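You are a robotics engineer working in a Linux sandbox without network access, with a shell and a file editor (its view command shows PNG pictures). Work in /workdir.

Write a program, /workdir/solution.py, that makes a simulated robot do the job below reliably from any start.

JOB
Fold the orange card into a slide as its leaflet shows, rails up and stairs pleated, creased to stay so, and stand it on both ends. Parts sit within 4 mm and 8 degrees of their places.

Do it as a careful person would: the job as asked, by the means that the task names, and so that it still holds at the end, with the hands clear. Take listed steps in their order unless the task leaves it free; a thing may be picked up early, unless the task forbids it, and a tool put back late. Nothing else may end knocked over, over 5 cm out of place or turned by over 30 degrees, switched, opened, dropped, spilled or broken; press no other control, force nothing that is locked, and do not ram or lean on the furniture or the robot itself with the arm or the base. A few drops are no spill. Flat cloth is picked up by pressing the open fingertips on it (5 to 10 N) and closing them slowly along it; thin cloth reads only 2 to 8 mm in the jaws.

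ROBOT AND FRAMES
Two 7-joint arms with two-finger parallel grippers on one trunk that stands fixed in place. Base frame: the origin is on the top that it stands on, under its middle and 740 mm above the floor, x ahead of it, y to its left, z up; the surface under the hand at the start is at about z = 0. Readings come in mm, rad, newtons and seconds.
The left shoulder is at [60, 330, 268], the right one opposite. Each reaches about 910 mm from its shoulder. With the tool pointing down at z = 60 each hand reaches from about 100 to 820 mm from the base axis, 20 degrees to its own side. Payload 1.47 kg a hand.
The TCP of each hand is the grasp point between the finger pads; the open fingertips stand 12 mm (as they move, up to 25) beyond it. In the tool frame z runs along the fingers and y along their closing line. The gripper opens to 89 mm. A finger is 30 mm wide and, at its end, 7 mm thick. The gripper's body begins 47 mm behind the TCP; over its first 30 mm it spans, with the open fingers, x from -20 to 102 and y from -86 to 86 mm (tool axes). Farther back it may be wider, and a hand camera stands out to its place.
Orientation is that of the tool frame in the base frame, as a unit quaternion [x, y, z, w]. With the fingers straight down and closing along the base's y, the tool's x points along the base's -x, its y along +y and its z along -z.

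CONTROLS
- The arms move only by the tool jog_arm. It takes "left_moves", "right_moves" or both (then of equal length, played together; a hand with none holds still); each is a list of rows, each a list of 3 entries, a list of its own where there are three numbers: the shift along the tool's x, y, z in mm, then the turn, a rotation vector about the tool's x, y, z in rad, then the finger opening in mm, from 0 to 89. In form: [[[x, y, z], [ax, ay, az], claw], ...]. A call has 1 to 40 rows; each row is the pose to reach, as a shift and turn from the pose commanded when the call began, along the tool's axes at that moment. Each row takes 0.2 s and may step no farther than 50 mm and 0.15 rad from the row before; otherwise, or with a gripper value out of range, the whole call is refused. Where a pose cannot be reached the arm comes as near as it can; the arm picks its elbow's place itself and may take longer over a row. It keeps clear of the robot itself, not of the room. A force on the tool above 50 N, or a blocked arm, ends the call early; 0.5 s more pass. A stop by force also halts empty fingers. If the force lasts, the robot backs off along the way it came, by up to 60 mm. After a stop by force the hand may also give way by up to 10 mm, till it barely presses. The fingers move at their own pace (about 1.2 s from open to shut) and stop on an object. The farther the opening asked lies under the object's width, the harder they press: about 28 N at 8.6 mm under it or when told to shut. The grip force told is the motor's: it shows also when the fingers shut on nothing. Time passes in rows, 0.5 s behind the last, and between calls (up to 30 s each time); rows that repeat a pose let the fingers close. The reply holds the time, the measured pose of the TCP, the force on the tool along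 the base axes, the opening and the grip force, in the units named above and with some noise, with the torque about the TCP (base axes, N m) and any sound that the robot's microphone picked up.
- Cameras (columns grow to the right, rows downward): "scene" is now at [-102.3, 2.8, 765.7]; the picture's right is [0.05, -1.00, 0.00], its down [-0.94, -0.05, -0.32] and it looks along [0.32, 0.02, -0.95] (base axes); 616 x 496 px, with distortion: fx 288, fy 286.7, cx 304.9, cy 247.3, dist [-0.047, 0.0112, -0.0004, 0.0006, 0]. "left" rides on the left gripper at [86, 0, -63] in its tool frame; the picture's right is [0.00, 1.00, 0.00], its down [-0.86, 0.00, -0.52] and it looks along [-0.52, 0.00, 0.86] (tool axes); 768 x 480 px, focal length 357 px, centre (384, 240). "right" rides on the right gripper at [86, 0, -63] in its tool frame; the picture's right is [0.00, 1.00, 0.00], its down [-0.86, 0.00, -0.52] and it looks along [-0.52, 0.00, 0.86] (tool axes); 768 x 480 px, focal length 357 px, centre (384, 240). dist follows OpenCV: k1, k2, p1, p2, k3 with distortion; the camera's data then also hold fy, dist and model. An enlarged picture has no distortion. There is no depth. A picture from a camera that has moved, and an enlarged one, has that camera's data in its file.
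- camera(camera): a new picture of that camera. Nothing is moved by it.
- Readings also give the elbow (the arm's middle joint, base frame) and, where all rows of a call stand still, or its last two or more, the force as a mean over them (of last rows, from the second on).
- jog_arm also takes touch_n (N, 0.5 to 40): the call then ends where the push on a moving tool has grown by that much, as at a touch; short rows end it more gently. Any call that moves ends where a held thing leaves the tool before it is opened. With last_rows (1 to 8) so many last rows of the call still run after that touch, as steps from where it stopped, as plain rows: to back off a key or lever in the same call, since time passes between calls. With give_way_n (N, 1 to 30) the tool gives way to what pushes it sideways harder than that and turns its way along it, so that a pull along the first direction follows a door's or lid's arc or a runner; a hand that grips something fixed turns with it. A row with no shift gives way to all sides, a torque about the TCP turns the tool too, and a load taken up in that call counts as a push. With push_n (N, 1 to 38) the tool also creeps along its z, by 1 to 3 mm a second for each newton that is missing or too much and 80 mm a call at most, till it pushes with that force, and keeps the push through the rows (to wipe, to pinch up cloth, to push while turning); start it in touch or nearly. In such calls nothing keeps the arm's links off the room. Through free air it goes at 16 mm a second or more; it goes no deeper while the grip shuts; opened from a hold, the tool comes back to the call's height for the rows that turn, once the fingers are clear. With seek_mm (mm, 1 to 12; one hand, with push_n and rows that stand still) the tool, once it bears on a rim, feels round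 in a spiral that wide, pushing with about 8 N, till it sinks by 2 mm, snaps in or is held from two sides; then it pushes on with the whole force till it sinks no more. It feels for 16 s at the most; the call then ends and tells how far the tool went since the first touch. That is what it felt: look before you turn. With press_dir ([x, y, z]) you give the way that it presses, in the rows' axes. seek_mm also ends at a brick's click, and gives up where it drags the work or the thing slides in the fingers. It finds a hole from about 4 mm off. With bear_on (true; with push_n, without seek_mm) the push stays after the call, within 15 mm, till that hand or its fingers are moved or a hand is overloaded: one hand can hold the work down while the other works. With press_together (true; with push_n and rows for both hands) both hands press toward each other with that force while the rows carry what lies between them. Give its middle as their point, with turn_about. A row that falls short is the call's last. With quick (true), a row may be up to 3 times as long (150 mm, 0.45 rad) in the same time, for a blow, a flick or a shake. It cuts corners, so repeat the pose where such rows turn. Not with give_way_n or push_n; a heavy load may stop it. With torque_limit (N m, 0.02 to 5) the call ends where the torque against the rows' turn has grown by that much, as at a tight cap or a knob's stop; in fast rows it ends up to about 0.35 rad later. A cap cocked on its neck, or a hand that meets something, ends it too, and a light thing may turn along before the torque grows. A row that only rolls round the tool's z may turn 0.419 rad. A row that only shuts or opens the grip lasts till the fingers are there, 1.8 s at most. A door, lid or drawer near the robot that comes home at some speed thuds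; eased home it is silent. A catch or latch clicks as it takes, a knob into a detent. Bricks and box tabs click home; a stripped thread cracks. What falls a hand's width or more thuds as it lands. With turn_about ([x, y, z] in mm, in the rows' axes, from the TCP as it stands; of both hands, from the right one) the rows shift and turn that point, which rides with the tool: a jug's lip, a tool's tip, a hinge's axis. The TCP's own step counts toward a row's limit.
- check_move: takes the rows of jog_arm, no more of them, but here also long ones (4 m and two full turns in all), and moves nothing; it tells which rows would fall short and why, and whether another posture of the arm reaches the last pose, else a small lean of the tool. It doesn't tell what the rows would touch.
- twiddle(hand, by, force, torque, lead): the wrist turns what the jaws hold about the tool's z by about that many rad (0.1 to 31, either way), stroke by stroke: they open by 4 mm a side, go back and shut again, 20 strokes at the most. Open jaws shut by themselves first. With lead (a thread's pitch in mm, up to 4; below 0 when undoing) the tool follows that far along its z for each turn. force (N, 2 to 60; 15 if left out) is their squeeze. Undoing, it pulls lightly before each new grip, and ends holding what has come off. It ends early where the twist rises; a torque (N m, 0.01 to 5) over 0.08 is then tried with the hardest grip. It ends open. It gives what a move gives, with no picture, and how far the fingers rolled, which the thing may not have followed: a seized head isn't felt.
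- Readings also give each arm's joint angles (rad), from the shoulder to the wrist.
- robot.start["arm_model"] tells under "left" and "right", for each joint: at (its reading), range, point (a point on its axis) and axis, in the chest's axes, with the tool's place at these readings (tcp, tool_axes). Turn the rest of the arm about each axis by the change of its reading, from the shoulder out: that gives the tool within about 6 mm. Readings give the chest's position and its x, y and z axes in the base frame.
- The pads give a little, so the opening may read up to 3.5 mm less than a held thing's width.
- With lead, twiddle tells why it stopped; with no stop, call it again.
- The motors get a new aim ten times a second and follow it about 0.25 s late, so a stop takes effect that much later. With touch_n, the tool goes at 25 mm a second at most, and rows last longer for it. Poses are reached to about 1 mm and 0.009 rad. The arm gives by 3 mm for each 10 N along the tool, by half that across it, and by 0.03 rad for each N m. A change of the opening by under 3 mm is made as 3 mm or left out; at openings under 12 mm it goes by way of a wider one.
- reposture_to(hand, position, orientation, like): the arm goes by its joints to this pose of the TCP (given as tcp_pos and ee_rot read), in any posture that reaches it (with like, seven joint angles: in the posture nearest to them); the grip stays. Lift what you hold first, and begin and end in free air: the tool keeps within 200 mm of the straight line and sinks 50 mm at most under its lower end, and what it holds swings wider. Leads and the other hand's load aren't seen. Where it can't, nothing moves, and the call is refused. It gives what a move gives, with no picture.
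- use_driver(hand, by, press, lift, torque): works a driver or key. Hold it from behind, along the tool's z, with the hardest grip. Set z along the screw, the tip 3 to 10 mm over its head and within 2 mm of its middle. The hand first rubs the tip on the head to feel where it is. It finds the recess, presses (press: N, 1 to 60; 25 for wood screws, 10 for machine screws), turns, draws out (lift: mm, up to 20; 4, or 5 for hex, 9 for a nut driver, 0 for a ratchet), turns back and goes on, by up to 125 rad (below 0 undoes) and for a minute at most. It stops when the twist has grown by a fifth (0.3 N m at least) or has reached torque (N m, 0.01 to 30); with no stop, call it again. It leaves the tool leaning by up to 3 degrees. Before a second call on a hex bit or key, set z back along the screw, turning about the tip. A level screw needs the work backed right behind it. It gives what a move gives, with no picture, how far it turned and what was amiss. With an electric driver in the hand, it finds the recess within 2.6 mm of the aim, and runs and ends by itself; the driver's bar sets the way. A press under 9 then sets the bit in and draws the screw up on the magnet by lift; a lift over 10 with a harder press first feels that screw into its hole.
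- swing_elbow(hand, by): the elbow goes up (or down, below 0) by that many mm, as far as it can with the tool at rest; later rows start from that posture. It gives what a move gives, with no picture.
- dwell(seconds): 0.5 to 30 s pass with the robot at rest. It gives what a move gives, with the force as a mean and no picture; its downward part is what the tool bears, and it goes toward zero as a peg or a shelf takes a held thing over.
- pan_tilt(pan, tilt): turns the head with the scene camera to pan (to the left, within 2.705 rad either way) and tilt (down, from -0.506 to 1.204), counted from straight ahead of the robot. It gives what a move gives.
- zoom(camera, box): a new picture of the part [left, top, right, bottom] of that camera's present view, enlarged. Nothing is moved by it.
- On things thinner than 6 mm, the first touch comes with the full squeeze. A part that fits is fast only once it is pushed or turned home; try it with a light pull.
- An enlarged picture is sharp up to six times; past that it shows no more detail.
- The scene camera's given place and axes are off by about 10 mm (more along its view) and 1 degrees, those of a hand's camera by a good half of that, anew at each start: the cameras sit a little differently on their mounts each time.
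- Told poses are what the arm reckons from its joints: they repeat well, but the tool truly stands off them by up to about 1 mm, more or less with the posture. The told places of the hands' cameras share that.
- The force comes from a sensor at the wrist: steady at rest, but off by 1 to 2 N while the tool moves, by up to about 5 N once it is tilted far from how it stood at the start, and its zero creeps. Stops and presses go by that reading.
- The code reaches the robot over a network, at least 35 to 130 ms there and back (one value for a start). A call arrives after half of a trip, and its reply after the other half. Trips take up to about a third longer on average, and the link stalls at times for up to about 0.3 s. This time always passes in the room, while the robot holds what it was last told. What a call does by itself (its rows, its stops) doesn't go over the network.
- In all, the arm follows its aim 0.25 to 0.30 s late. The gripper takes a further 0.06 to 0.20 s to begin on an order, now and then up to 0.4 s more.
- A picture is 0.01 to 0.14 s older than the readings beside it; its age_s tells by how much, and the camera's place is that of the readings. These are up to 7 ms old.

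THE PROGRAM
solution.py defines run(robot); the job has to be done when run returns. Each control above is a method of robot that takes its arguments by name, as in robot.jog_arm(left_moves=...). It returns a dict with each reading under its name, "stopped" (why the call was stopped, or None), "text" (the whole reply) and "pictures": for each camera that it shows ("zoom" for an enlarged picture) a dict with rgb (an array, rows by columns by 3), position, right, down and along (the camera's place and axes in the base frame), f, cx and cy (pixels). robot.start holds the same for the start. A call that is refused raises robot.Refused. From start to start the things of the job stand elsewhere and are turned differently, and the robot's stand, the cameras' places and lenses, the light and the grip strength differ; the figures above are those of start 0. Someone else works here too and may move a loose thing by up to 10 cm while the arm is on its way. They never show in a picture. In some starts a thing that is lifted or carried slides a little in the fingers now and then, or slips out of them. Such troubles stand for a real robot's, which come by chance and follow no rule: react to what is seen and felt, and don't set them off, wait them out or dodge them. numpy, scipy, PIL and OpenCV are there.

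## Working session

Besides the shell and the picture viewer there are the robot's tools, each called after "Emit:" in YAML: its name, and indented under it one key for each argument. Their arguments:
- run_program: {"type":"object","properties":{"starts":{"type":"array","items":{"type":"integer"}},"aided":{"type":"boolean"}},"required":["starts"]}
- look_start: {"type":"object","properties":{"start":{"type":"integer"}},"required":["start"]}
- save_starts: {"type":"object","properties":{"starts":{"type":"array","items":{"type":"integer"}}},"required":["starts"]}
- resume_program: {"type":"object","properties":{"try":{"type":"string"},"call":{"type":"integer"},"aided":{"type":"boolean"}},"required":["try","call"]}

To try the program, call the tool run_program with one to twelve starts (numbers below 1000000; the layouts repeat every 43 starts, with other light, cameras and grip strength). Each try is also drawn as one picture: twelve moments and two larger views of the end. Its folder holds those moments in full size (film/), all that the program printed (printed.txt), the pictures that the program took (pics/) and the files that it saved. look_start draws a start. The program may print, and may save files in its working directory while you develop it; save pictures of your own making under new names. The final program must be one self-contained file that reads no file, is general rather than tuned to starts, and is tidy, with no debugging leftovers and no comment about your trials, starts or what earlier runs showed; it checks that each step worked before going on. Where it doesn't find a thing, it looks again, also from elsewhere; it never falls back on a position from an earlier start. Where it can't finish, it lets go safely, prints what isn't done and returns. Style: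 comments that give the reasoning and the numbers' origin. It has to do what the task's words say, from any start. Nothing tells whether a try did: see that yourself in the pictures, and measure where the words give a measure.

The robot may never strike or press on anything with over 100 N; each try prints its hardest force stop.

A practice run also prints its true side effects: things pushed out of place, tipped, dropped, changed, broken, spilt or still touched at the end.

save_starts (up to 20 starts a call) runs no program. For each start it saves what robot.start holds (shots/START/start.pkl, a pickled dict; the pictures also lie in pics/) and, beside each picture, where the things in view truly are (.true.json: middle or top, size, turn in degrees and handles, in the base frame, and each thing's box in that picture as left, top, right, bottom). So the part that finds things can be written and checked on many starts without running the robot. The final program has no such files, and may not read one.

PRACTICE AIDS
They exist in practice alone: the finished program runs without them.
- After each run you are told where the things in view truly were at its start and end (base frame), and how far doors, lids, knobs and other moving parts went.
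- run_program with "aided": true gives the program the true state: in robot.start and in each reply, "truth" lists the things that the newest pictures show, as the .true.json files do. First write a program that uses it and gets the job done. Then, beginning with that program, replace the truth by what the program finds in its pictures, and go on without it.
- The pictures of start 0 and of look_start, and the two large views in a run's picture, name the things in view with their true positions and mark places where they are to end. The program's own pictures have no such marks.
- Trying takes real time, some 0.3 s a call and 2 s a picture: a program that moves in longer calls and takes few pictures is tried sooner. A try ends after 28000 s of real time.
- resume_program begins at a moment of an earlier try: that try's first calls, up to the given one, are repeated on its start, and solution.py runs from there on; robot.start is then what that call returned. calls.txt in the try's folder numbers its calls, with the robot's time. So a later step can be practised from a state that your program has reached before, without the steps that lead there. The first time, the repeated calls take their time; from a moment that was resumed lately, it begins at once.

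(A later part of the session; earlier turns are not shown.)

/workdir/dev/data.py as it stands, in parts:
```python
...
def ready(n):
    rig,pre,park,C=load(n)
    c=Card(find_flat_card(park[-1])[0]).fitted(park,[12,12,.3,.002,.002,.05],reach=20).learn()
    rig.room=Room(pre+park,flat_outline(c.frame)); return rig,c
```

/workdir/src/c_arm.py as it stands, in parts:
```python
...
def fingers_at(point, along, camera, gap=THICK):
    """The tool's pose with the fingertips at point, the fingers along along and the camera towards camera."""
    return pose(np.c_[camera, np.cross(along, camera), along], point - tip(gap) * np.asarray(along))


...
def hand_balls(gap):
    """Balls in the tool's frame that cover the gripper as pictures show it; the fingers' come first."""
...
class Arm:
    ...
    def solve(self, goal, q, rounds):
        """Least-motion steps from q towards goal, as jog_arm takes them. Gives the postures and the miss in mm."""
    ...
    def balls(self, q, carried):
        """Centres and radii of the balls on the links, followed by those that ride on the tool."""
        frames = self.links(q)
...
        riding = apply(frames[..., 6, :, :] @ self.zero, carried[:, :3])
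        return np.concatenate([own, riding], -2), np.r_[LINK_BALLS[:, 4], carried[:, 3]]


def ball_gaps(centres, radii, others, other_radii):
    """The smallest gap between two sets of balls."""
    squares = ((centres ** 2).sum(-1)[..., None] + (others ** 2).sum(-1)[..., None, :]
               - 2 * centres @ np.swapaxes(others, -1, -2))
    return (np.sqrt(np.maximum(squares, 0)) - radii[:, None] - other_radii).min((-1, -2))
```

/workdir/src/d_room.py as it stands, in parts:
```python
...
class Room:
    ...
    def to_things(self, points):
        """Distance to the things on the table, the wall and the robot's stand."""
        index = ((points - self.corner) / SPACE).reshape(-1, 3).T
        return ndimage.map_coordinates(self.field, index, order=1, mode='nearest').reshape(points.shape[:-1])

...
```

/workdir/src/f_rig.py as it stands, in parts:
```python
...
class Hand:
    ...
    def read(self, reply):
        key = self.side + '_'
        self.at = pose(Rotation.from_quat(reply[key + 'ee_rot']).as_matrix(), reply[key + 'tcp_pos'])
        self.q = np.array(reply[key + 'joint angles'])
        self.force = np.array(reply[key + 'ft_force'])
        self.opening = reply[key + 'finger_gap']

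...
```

View /tmp/m.png

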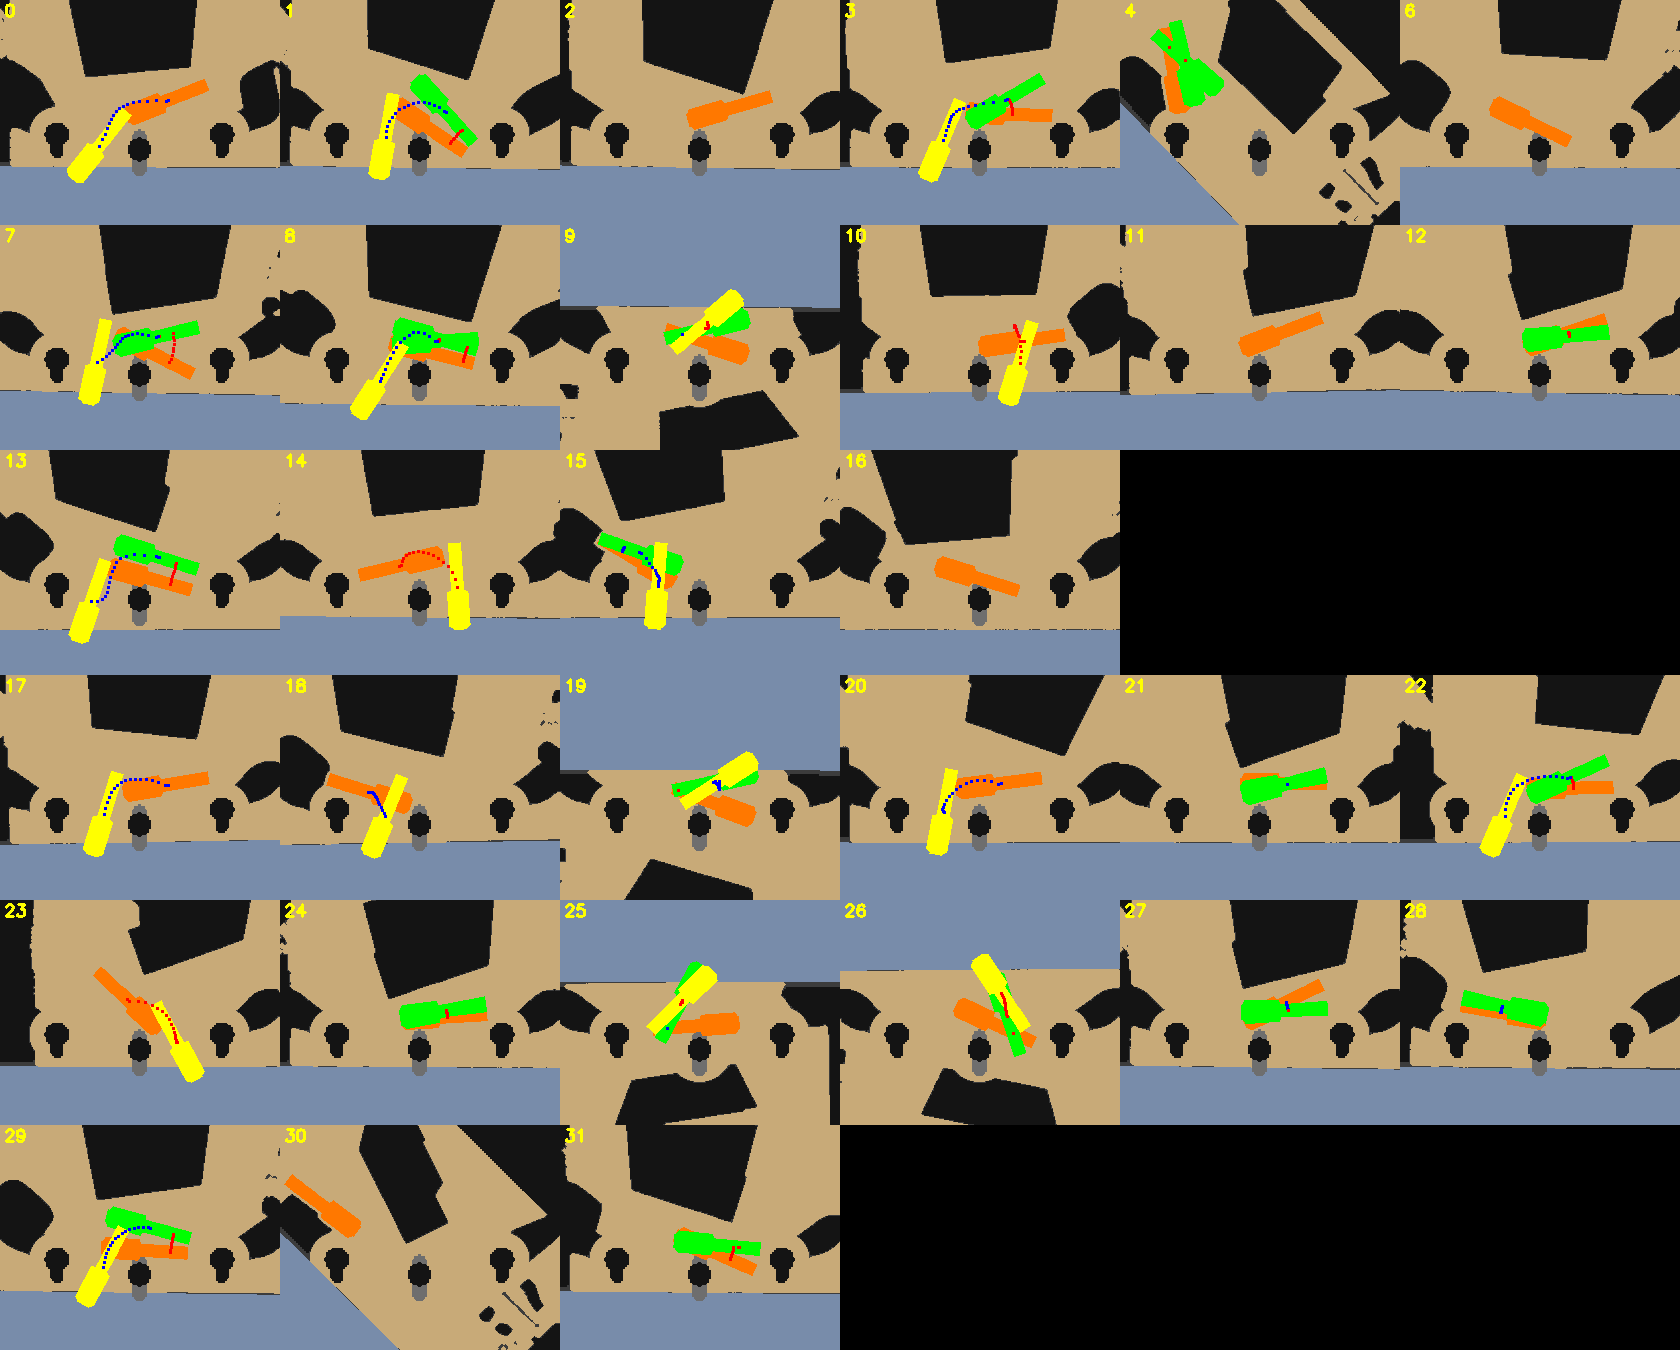

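```bash
cd /workdir && cat > /tmp/t7.py <<'EOF'
exec(open('/workdir/dev/data.py').read())
rig,c=ready(17); R=rig.hands[1]; arm=R.arm
xs=np.arange(260,-81,-30.); ys=np.arange(240,-181,-30.)
P=np.array([[x,y,0] for x in xs for y in ys])
T=np.array([fingers_at(p,-Z,X,50) for p in P])
S=60; q=rig.random.uniform(.8*arm.low,.8*arm.high,(S,1,7))+np.zeros((S,len(P),7))
q,miss=arm.solve(T,q,30)
room=np.minimum(q-arm.low,arm.high-q)[...,:6].min(-1)
own=hand_balls(50)[[-1]]
cen,rad=arm.balls(q,own)
th=(rig.room.to_things(cen[...,SHOULDER:,:])-rad[SHOULDER:]).min(-1); se=ball_gaps(cen[...,WRIST:,:],rad[WRIST:],cen[...,:UPPER_ARM,:],rad[:UPPER_ARM])
ok=(miss<.5)&(room>.15)
best=np.where(ok,np.minimum(th,se),-99)
print('   ',ys); 
for x,row in zip(xs,best.max(0).reshape(len(xs),-1)): print('%4d'%x,row.round(0))
for p in ([50,120],[20,120],[140,-90],[140,-120]):
    i=np.argmin(np.linalg.norm(P[:,:2]-p,axis=1)); print(p)
    for k in np.argsort(-best[:,i])[:24:4]: print('  ',q[k,i],'%.0f %.0f'%(th[k,i],se[k,i]),cen[k,i,7].round(0))
EOF
OMP_NUM_THREADS=1 python3 /tmp/t7.py
```

```text
    [ 240.  210.  180.  150.  120.   90.   60.   30.    0.  -30.  -60.  -90. -120. -150. -180.]
 260 [85. 84. 79. 76. 72. 69. 67. 63. 60. 58. 53. 50. 47. 43. 39.]
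 230 [ 96. 102. 102. 105. 102.  99.  96.  93.  90.  87.  82.  80.  77.  68.  40.]
 200 [ 72.  89. 110. 121. 109. 104. 103. 100.  98. 100. 106. 103.  76.  48.  76.]
 170 [ 47.  68.  91. 108. 104.  98.  85.  77.  74.  77.  85.  90.  68.  77.  85.]
 140 [ 26.  49.  75. 102.  98.  79.  65.  56.  53.  56.  65.  79.  85.  87.  69.]
 110 [ 8. 35. 63. 86. 85. 65. 50. 40. 38. 40. 50. 65. 85. 86. 58.]
  80 [-2. 27. 56. 76. 65. 56. 39. 28. 23. 28. 39. 56. 66. 64. 51.]
  50 [ -4.  26.  56.  56.  53.  41.  18.   1.  -6.   1.  18.  30.  29. -36.  50.]
  20 [  4.  32.  57.  39.  56.  28.   0. -23. -33. -23.   0.  20.  -2.   6. -15.]
 -10 [ 19.  44.  45.  56.  47.  22.  -7. -36. -44. -36.  -7.  22.  12.   9. -22.]
 -40 [ 40.  59.  57.  48.  32.   9. -12. -39. -45. -39.  -9.  21.  25.  25.  -5.]
 -70 [ 57.  61.  47.  33.  15.  -3. -24. -29. -41. -29.  -3.  25.  54.  50.  29.]
[50, 120]
   [ 0.87  1.09  1.18  1.77  2.01 -1.13 -0.69] 53 223 [182. -94. 406.]
   [ 0.43  0.77  1.17  2.24 -1.02  0.85  2.29] 43 175 [ 220. -192.  480.]
   [ 0.74  0.47  0.83  2.29 -0.62  0.61  2.03] 21 190 [ 132. -189.  522.]
   [ 1.23  0.33  0.35  2.32 -0.22  0.52  1.76] 3 230 [  66. -189.  532.]
   [ 2.16  0.37 -0.55  2.31  0.37  0.54  1.33] -6 254 [ -24. -194.  521.]
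   [ 1.98  0.34 -0.38  2.32  0.24  0.52  1.42] -7 255 [  -4. -193.  526.]
[20, 120]
   [ 1.06  0.93  0.96  1.73  2.24 -0.99 -0.77] 56 225 [129. -91. 435.]
   [ 0.4   1.05  1.34  2.21 -1.25  1.1   2.47] 30 176 [ 268. -181.  424.]
   [-2.28 -0.45 -2.37  2.29 -0.57  0.6   2.07] -2 255 [ 113. -184.  523.]
   [ 2.1   0.35 -0.42  2.31  0.28  0.53  1.46] -18 255 [ -19. -197.  524.]
   [ 2.14  0.36 -0.46  2.31  0.31  0.54  1.44] -20 255 [ -24. -197.  523.]
   [-2.8  -1.68 -1.52  2.19 -1.63  1.67  2.53] -26 253 [ 320. -183.  263.]
[140, -90]
   [ 2.03  0.3  -0.94  2.53 -2.62 -0.49 -2.5 ] 79 152 [  25. -197.  534.]
   [ 2.1  -0.35 -1.06  2.97 -0.74  0.45  1.75] 79 67 [ 117. -361.  560.]
   [ 0.72 -0.25  0.66  3.    0.43  0.38  0.96] 79 46 [ -11. -323.  558.]
   [-0.96  0.4   1.97  2.96 -0.84  0.5   1.82] 79 6 [ 134. -368.  555.]
   [ 0.13 -0.68  1.42  2.92  1.16  0.74  0.47] 57 -7 [-142. -300.  486.]
   [ 1.1   2.06  3.05  3.11 -0.83  3.11 -2.85] 39 -12 [206. -85. 179.]
[140, -120]
   [ 2.09  0.22 -1.02  2.62 -2.7  -0.45 -2.47] 85 124 [  34. -218.  544.]
   [ 0.23 -0.8   1.36  3.    1.24  0.84  0.41] 60 -27 [-167. -325.  463.]
   [ 0.81 -0.36  0.58  3.09  0.51  0.41  0.88] 54 31 [ -28. -350.  553.]
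   [ 1.8  -0.41 -0.85  3.07 -0.74  0.46  1.68] 53 39 [  98. -391.  558.]
   [-0.75  1.9   1.56  2.97 -1.67  1.93 -3.05] -56 -28 [ 306. -484.  195.]
   [ 1.37 -0.33 -0.25  3.11 -0.22  0.37  1.35] 60 46 [  41. -369.  564.]
```

```bash
cd /workdir && wc -l src/*.py && ls dev
```

```text
  103 src/a_geom.py
   52 src/b_card.py
  107 src/c_arm.py
   82 src/d_room.py
  212 src/e_view.py
  188 src/f_rig.py
  159 src/g_plan.py
  903 total
chain.py
data.py
e1.py
e10.py
e11.py
e12.py
e13.py
e14.py
e15.py
e16.py
e17.py
e18.py
e2.py
e3.py
e4.py
e5.py
e6.py
e7.py
e8.py
e9.py
f0.py
grid.py
kin0.py
lib0.py
mk.sh
mk2.sh
model26.py
mont.py
pick26.py
s1.py
s2.py
t_plan.py
```

```bash
cd /workdir && cat src/a_geom.py src/b_card.py src/c_arm.py
```

```text
"""Fold the orange card into a slide and stand it on the table.

The flat card cannot be pinched off the table, so one hand shoves it until the chute's foot juts over the
table's open edge, where the first hand takes it by its faces. It is folded in the air, in the leaflet's
order: the second hand raises both rails and bends the platform, keeps hold of the platform while the first
hand pleats the stairs, and stands the slide on a free spot. Before and after each step a model of the card
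is fitted to the pictures.

Lengths are in mm, fold angles in degrees, all other angles in rad. Poses are 4 x 4 matrices.
"""
import itertools

import cv2
import numpy as np
from scipy import ndimage
from scipy.linalg import block_diag
from scipy.spatial.transform import Rotation

SIDES = ('left', 'right')
X, Y, Z = np.eye(3)


class Trouble(Exception):
    """A step did not work out."""


# ------------------------------------------------------------------------------------------------ poses

def unit(v):
    v = np.asarray(v, float)
    return v / np.linalg.norm(v, axis=-1, keepdims=True)


def pose(rot=np.eye(3), at=(0, 0, 0)):
    rot, at = np.asarray(rot, float), np.asarray(at, float)
    out = np.zeros(np.broadcast_shapes(rot.shape[:-2], at.shape[:-1]) + (4, 4))
    out[..., :3, :3], out[..., :3, 3], out[..., 3, 3] = rot, at, 1
    return out


def shift(x=0., y=0., z=0.):
    return pose(at=np.stack(np.broadcast_arrays(x, y, z), -1))


def turn(axis, angle, through=(0, 0, 0)):
    """A turn by angle (a number or an array of them) about the line along axis through a point."""
    vectors = np.multiply.outer(angle, unit(axis))
    rot = Rotation.from_rotvec(vectors.reshape(-1, 3)).as_matrix().reshape(vectors.shape + (3,))
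    return pose(rot, through - rot @ np.asarray(through, float))


def twist(v):
    """The pose made of a shift v[:3] and a rotation vector v[3:]."""
    return pose(Rotation.from_rotvec(v[3:]).as_matrix(), v[:3])


def rotvec(frame):
    return Rotation.from_matrix(frame[:3, :3]).as_rotvec()


def inv(frame):
    rot = np.swapaxes(frame[..., :3, :3], -1, -2)
    return pose(rot, -(rot @ frame[..., :3, 3:])[..., 0])


def apply(frame, points):
    return points @ np.swapaxes(frame[..., :3, :3], -1, -2) + frame[..., None, :3, 3]


def apart(a, b):
    """Distance and angle between two poses."""
    step = inv(a) @ b
    return np.linalg.norm(step[:3, 3]), np.linalg.norm(rotvec(step))


def route(poses, mm=30., rad=.12):
    """Straight legs through the poses, cut into short steps; the first pose is left out."""
    steps = []
    for a, b in zip(poses, poses[1:]):
        far, wide = apart(a, b)
        count = int(max(1, np.ceil(far / mm), np.ceil(wide / rad)))
        spin = rotvec(inv(a) @ b)
        for s in np.arange(1, count + 1) / count:
            steps.append(shift(*(s * (b - a)[:3, 3])) @ a @ twist(np.r_[0, 0, 0, s * spin]))
    return steps


def on_table(x, y, yaw, z=0.):
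    return shift(x, y, z) @ turn(Z, yaw)


def heading(frame):
    return np.arctan2(frame[..., 1, 0], frame[..., 0, 0])


def wrap(angle):
    return (angle + np.pi) % (2 * np.pi) - np.pi


def at_height(frame, z):
    return shift(z=z - frame[..., 2, 3]) @ frame


# ------------------------------------------------------------------------------------------------- card
# The card's frame lies in its mid-plane: x runs from the chute's foot to the stairs' foot and z stands on
# the printed face. Sizes were measured in enlarged pictures. A fold counts positive towards the printed face.

THICK, HALF, RAIL = 1.8, 24., 17.                # thickness, half the strip's width, a rail's height
CUTS = (0., 160., 204., 232., 260., 288., 316., 344.)     # the chute's foot, six creases, the stairs' foot
TREAD = 28.
# Panel 0 is the chute, 1 the platform, 2 to 6 the stairs, 7 and 8 the rails at +y and -y. Fold i turns panel i + 1.
PANELS = [np.array([[a, -HALF, 0], [b, -HALF, 0], [b, HALF, 0], [a, HALF, 0]]) for a, b in zip(CUTS, CUTS[1:])]
PANELS += [np.array([[3, s * HALF, 0], [156, s * HALF, 0], [149, s * (HALF + RAIL), 0], [15, s * (HALF + RAIL), 0]])[::s]
           for s in (1, -1)]
CREASES = [((x, 0, 0), -Y) for x in CUTS[1:-1]] + [((0, s * HALF, 0), s * X) for s in (1, -1)]
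RAIL_FOLD = {1: 6, -1: 7}
CHUTE, PLATFORM = 0, 1
FOLD_NAMES = ('platform', 'top riser', 'upper tread', 'middle riser', 'lower tread', 'bottom riser',
              'one rail', 'other rail')
LEAFLET = np.array([-42., -94., 94., -94., 94., -94., 92., 92.])        # the finished slide's folds
FLAT = np.zeros(8)
# CARRIES[i, p] tells whether fold i moves panel p while the chute stands still.
CARRIES = np.array([[i < p < 7 if i < 6 else p == i + 1 for p in range(9)] for i in range(8)], float)


def panel_frames(folds, anchor=CHUTE):
    """For each panel the pose that takes it from the flat card to the folded one; the anchor stays put."""
    frames = [np.eye(4)]
    for i, (point, axis) in enumerate(CREASES):
        frames.append(frames[i if i < 6 else 0] @ turn(axis, np.radians(folds[i]), point))
    return inv(frames[anchor]) @ np.array(frames)


def rim_points(step):
    """Points along every panel's rim: panel, place, direction of the rim and outward direction."""
    rows = []
    for index, corners in enumerate(PANELS):
        for a, b in zip(corners, np.roll(corners, -1, 0)):
            count = max(1, round(np.linalg.norm(b - a) / step))
            along = unit(b - a)
            rows += [(index, a + (b - a) * (k + .5) / count, along, np.cross(along, Z)) for k in range(count)]
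    return [np.array(column) for column in zip(*rows)]


def card_balls(folds, anchor=CHUTE):
    """Balls (x, y, z, radius) that stand for the card when a way is checked."""
    panel, place, _, _ = rim_points(45.)
    points = apply(panel_frames(folds, anchor)[panel], place[:, None])[:, 0]
    return np.c_[points, np.full(len(points), 10.)]


def moved(frame, balls):
    return np.c_[apply(frame, balls[:, :3]), balls[:, 3]]


# --------------------------------------------------------------------------------------- arms and hands

def tip(gap):
    """How far the fingertips stand beyond the TCP: they swing on 55 mm links (12 mm open, 24.5 mm shut)."""
    return np.sqrt(55 ** 2 - (gap / 2 - 9) ** 2) - 29.9


def fingers_at(point, along, camera, gap=THICK):
    """The tool's pose with the fingertips at point, the fingers along along and the camera towards camera."""
    return pose(np.c_[camera, np.cross(along, camera), along], point - tip(gap) * np.asarray(along))


FINGER_BALLS = 8


def hand_balls(gap):
    """Balls in the tool's frame that cover the gripper as pictures show it; the fingers' come first."""
    y, z = gap / 2, tip(gap)
    pairs = [(-8, y + 4, z - 6, 7), (8, y + 4, z - 6, 7), (0, y + 7, z - 22, 15), (0, y + 13, z - 46, 16),
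             (0, 42 + .28 * gap, -62, 20), (0, 22, -80, 33), (0, 20, -120, 37)]
    return np.array([(x, s * y, z, r) for x, y, z, r in pairs for s in (1, -1)]
                    + [(94, 0, -77, 29), (60, 0, -105, 22), (-45, 0, -98, 26), (0, 0, -165, 44)])


# Balls on the right arm's links: (joint that carries it, x, y, z, radius), from the shoulder with all joints at zero.
# The left arm is its mirror image.
LINK_BALLS = np.array([(1, 0, 0, 0, 56), (1, 0, 88, 0, 56), (1, 0, 88, 55, 54), (1, 0, 75, 105, 52), (1, 0, 15, 125, 56),
                       (1, 0, 0, 175, 52), (2, 15, -15, 230, 56),
                       (3, 52, 25, 293, 50), (3, 52, -55, 293, 52), (3, -5, -50, 365, 48), (3, -25, 0, 390, 52),
                       (3, -25, 0, 445, 50),
                       (4, -25, 0, 505, 50), (4, -25, 0, 570, 55), (4, -25, 38, 635, 45), (4, -25, -38, 635, 45),
                       (5, -101, 0, 625, 45), (5, -101, 0, 670, 45)])
SHOULDER, UPPER_ARM, WRIST = 5, 7, 14       # so many balls make the shoulder and the upper arm; here the wrist begins
JOINT_ROOM = .08                # kept free at both ends of each joint's range


class Arm:
    """Kinematics of one arm from robot.start, for many postures at once."""

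    def __init__(self, start, side):
        model = start['arm_model'][side]
        frame = pose(np.transpose(start['chest axes']), start['chest position'])
        points, axes = [], []
        for point, axis, reading in zip(model['point'], model['axis'], model['at']):
            points.append(apply(frame, np.array([point]))[0])
            axes.append(unit(frame[:3, :3] @ axis))
            frame = frame @ turn(axis, -reading, point)
        self.points, self.axes = np.array(points), np.array(axes)
        self.zero = frame @ pose(Rotation.from_matrix(np.transpose(model['tool_axes'])).as_matrix(), model['tcp'])
        self.low, self.high = np.transpose(model['range'])
        self.centres = self.points[1] + LINK_BALLS[:, 1:4] * (1, 1 if side == 'right' else -1, 1)
        self.cross = np.array([np.cross(np.eye(3), axis) for axis in self.axes])

    def links(self, q):
        q = np.asarray(q)[..., None, None]
        rot = np.eye(3) + np.sin(q) * self.cross + (1 - np.cos(q)) * (self.cross @ self.cross)
        frames = pose(rot, self.points - (rot @ self.points[:, :, None])[..., 0])
        for i in range(1, 7):
            frames[..., i, :, :] = frames[..., i - 1, :, :] @ frames[..., i, :, :]
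        return frames

    def tool(self, q):
        return self.links(q)[..., 6, :, :] @ self.zero

    def solve(self, goal, q, rounds):
        """Least-motion steps from q towards goal, as jog_arm takes them. Gives the postures and the miss in mm."""
        for count in range(rounds + 1):
            frames = self.links(q)
            tool = frames[..., 6, :, :] @ self.zero
            spin = np.cross(tool[..., :3, :3], goal[..., :3, :3], axis=-2).sum(-1) / 2
            error = np.concatenate([(goal - tool)[..., :3, 3] / 300, spin], -1)     # 300 mm weigh as much as 1 rad
            if count == rounds:
                flipped = (tool[..., :3, :3] * goal[..., :3, :3]).sum((-1, -2)) < 1
                return q, 300 * (np.linalg.norm(error, axis=-1) + flipped)
            axes = (frames[..., :3, :3] @ self.axes[:, :, None])[..., 0]
            levers = tool[..., None, :3, 3] - apply(frames, self.points[:, None])[..., 0, :]
            rates = np.concatenate([np.cross(axes, levers) / 300, axes], -1)
            damping = (1e-4 + .05 * (error ** 2).sum(-1))[..., None, None] * np.eye(6)
            step = (rates @ np.linalg.solve(np.swapaxes(rates, -1, -2) @ rates + damping, error[..., None]))[..., 0]
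            q = np.clip(q + step / np.maximum(1, abs(step).max(-1, keepdims=True) / .4), self.low, self.high)

    def track(self, q, path):
        """The postures (path's steps, starts, 7) in which the tool follows path from each of q, and how much
        room is left to the joints' ends; that is negative where it cannot follow, or only by a sudden swing."""
        postures, room = [], np.full(len(q), np.inf)
        for goal in path:
            new, miss = self.solve(goal, q, 3)
            room = np.minimum(room, np.minimum(new - self.low, self.high - new).min(-1) - JOINT_ROOM)
            room[(miss > 1) | (abs(new - q).max(-1) > .5)] = -1
            postures.append(q := new)
        return np.array(postures), room

    def balls(self, q, carried):
        """Centres and radii of the balls on the links, followed by those that ride on the tool."""
        frames = self.links(q)
        own = apply(frames[..., LINK_BALLS[:, 0], :, :], self.centres[:, None])[..., 0, :]
        riding = apply(frames[..., 6, :, :] @ self.zero, carried[:, :3])
        return np.concatenate([own, riding], -2), np.r_[LINK_BALLS[:, 4], carried[:, 3]]


def ball_gaps(centres, radii, others, other_radii):
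    """The smallest gap between two sets of balls."""
    squares = ((centres ** 2).sum(-1)[..., None] + (others ** 2).sum(-1)[..., None, :]
               - 2 * centres @ np.swapaxes(others, -1, -2))
    return (np.sqrt(np.maximum(squares, 0)) - radii[:, None] - other_radii).min((-1, -2))
```

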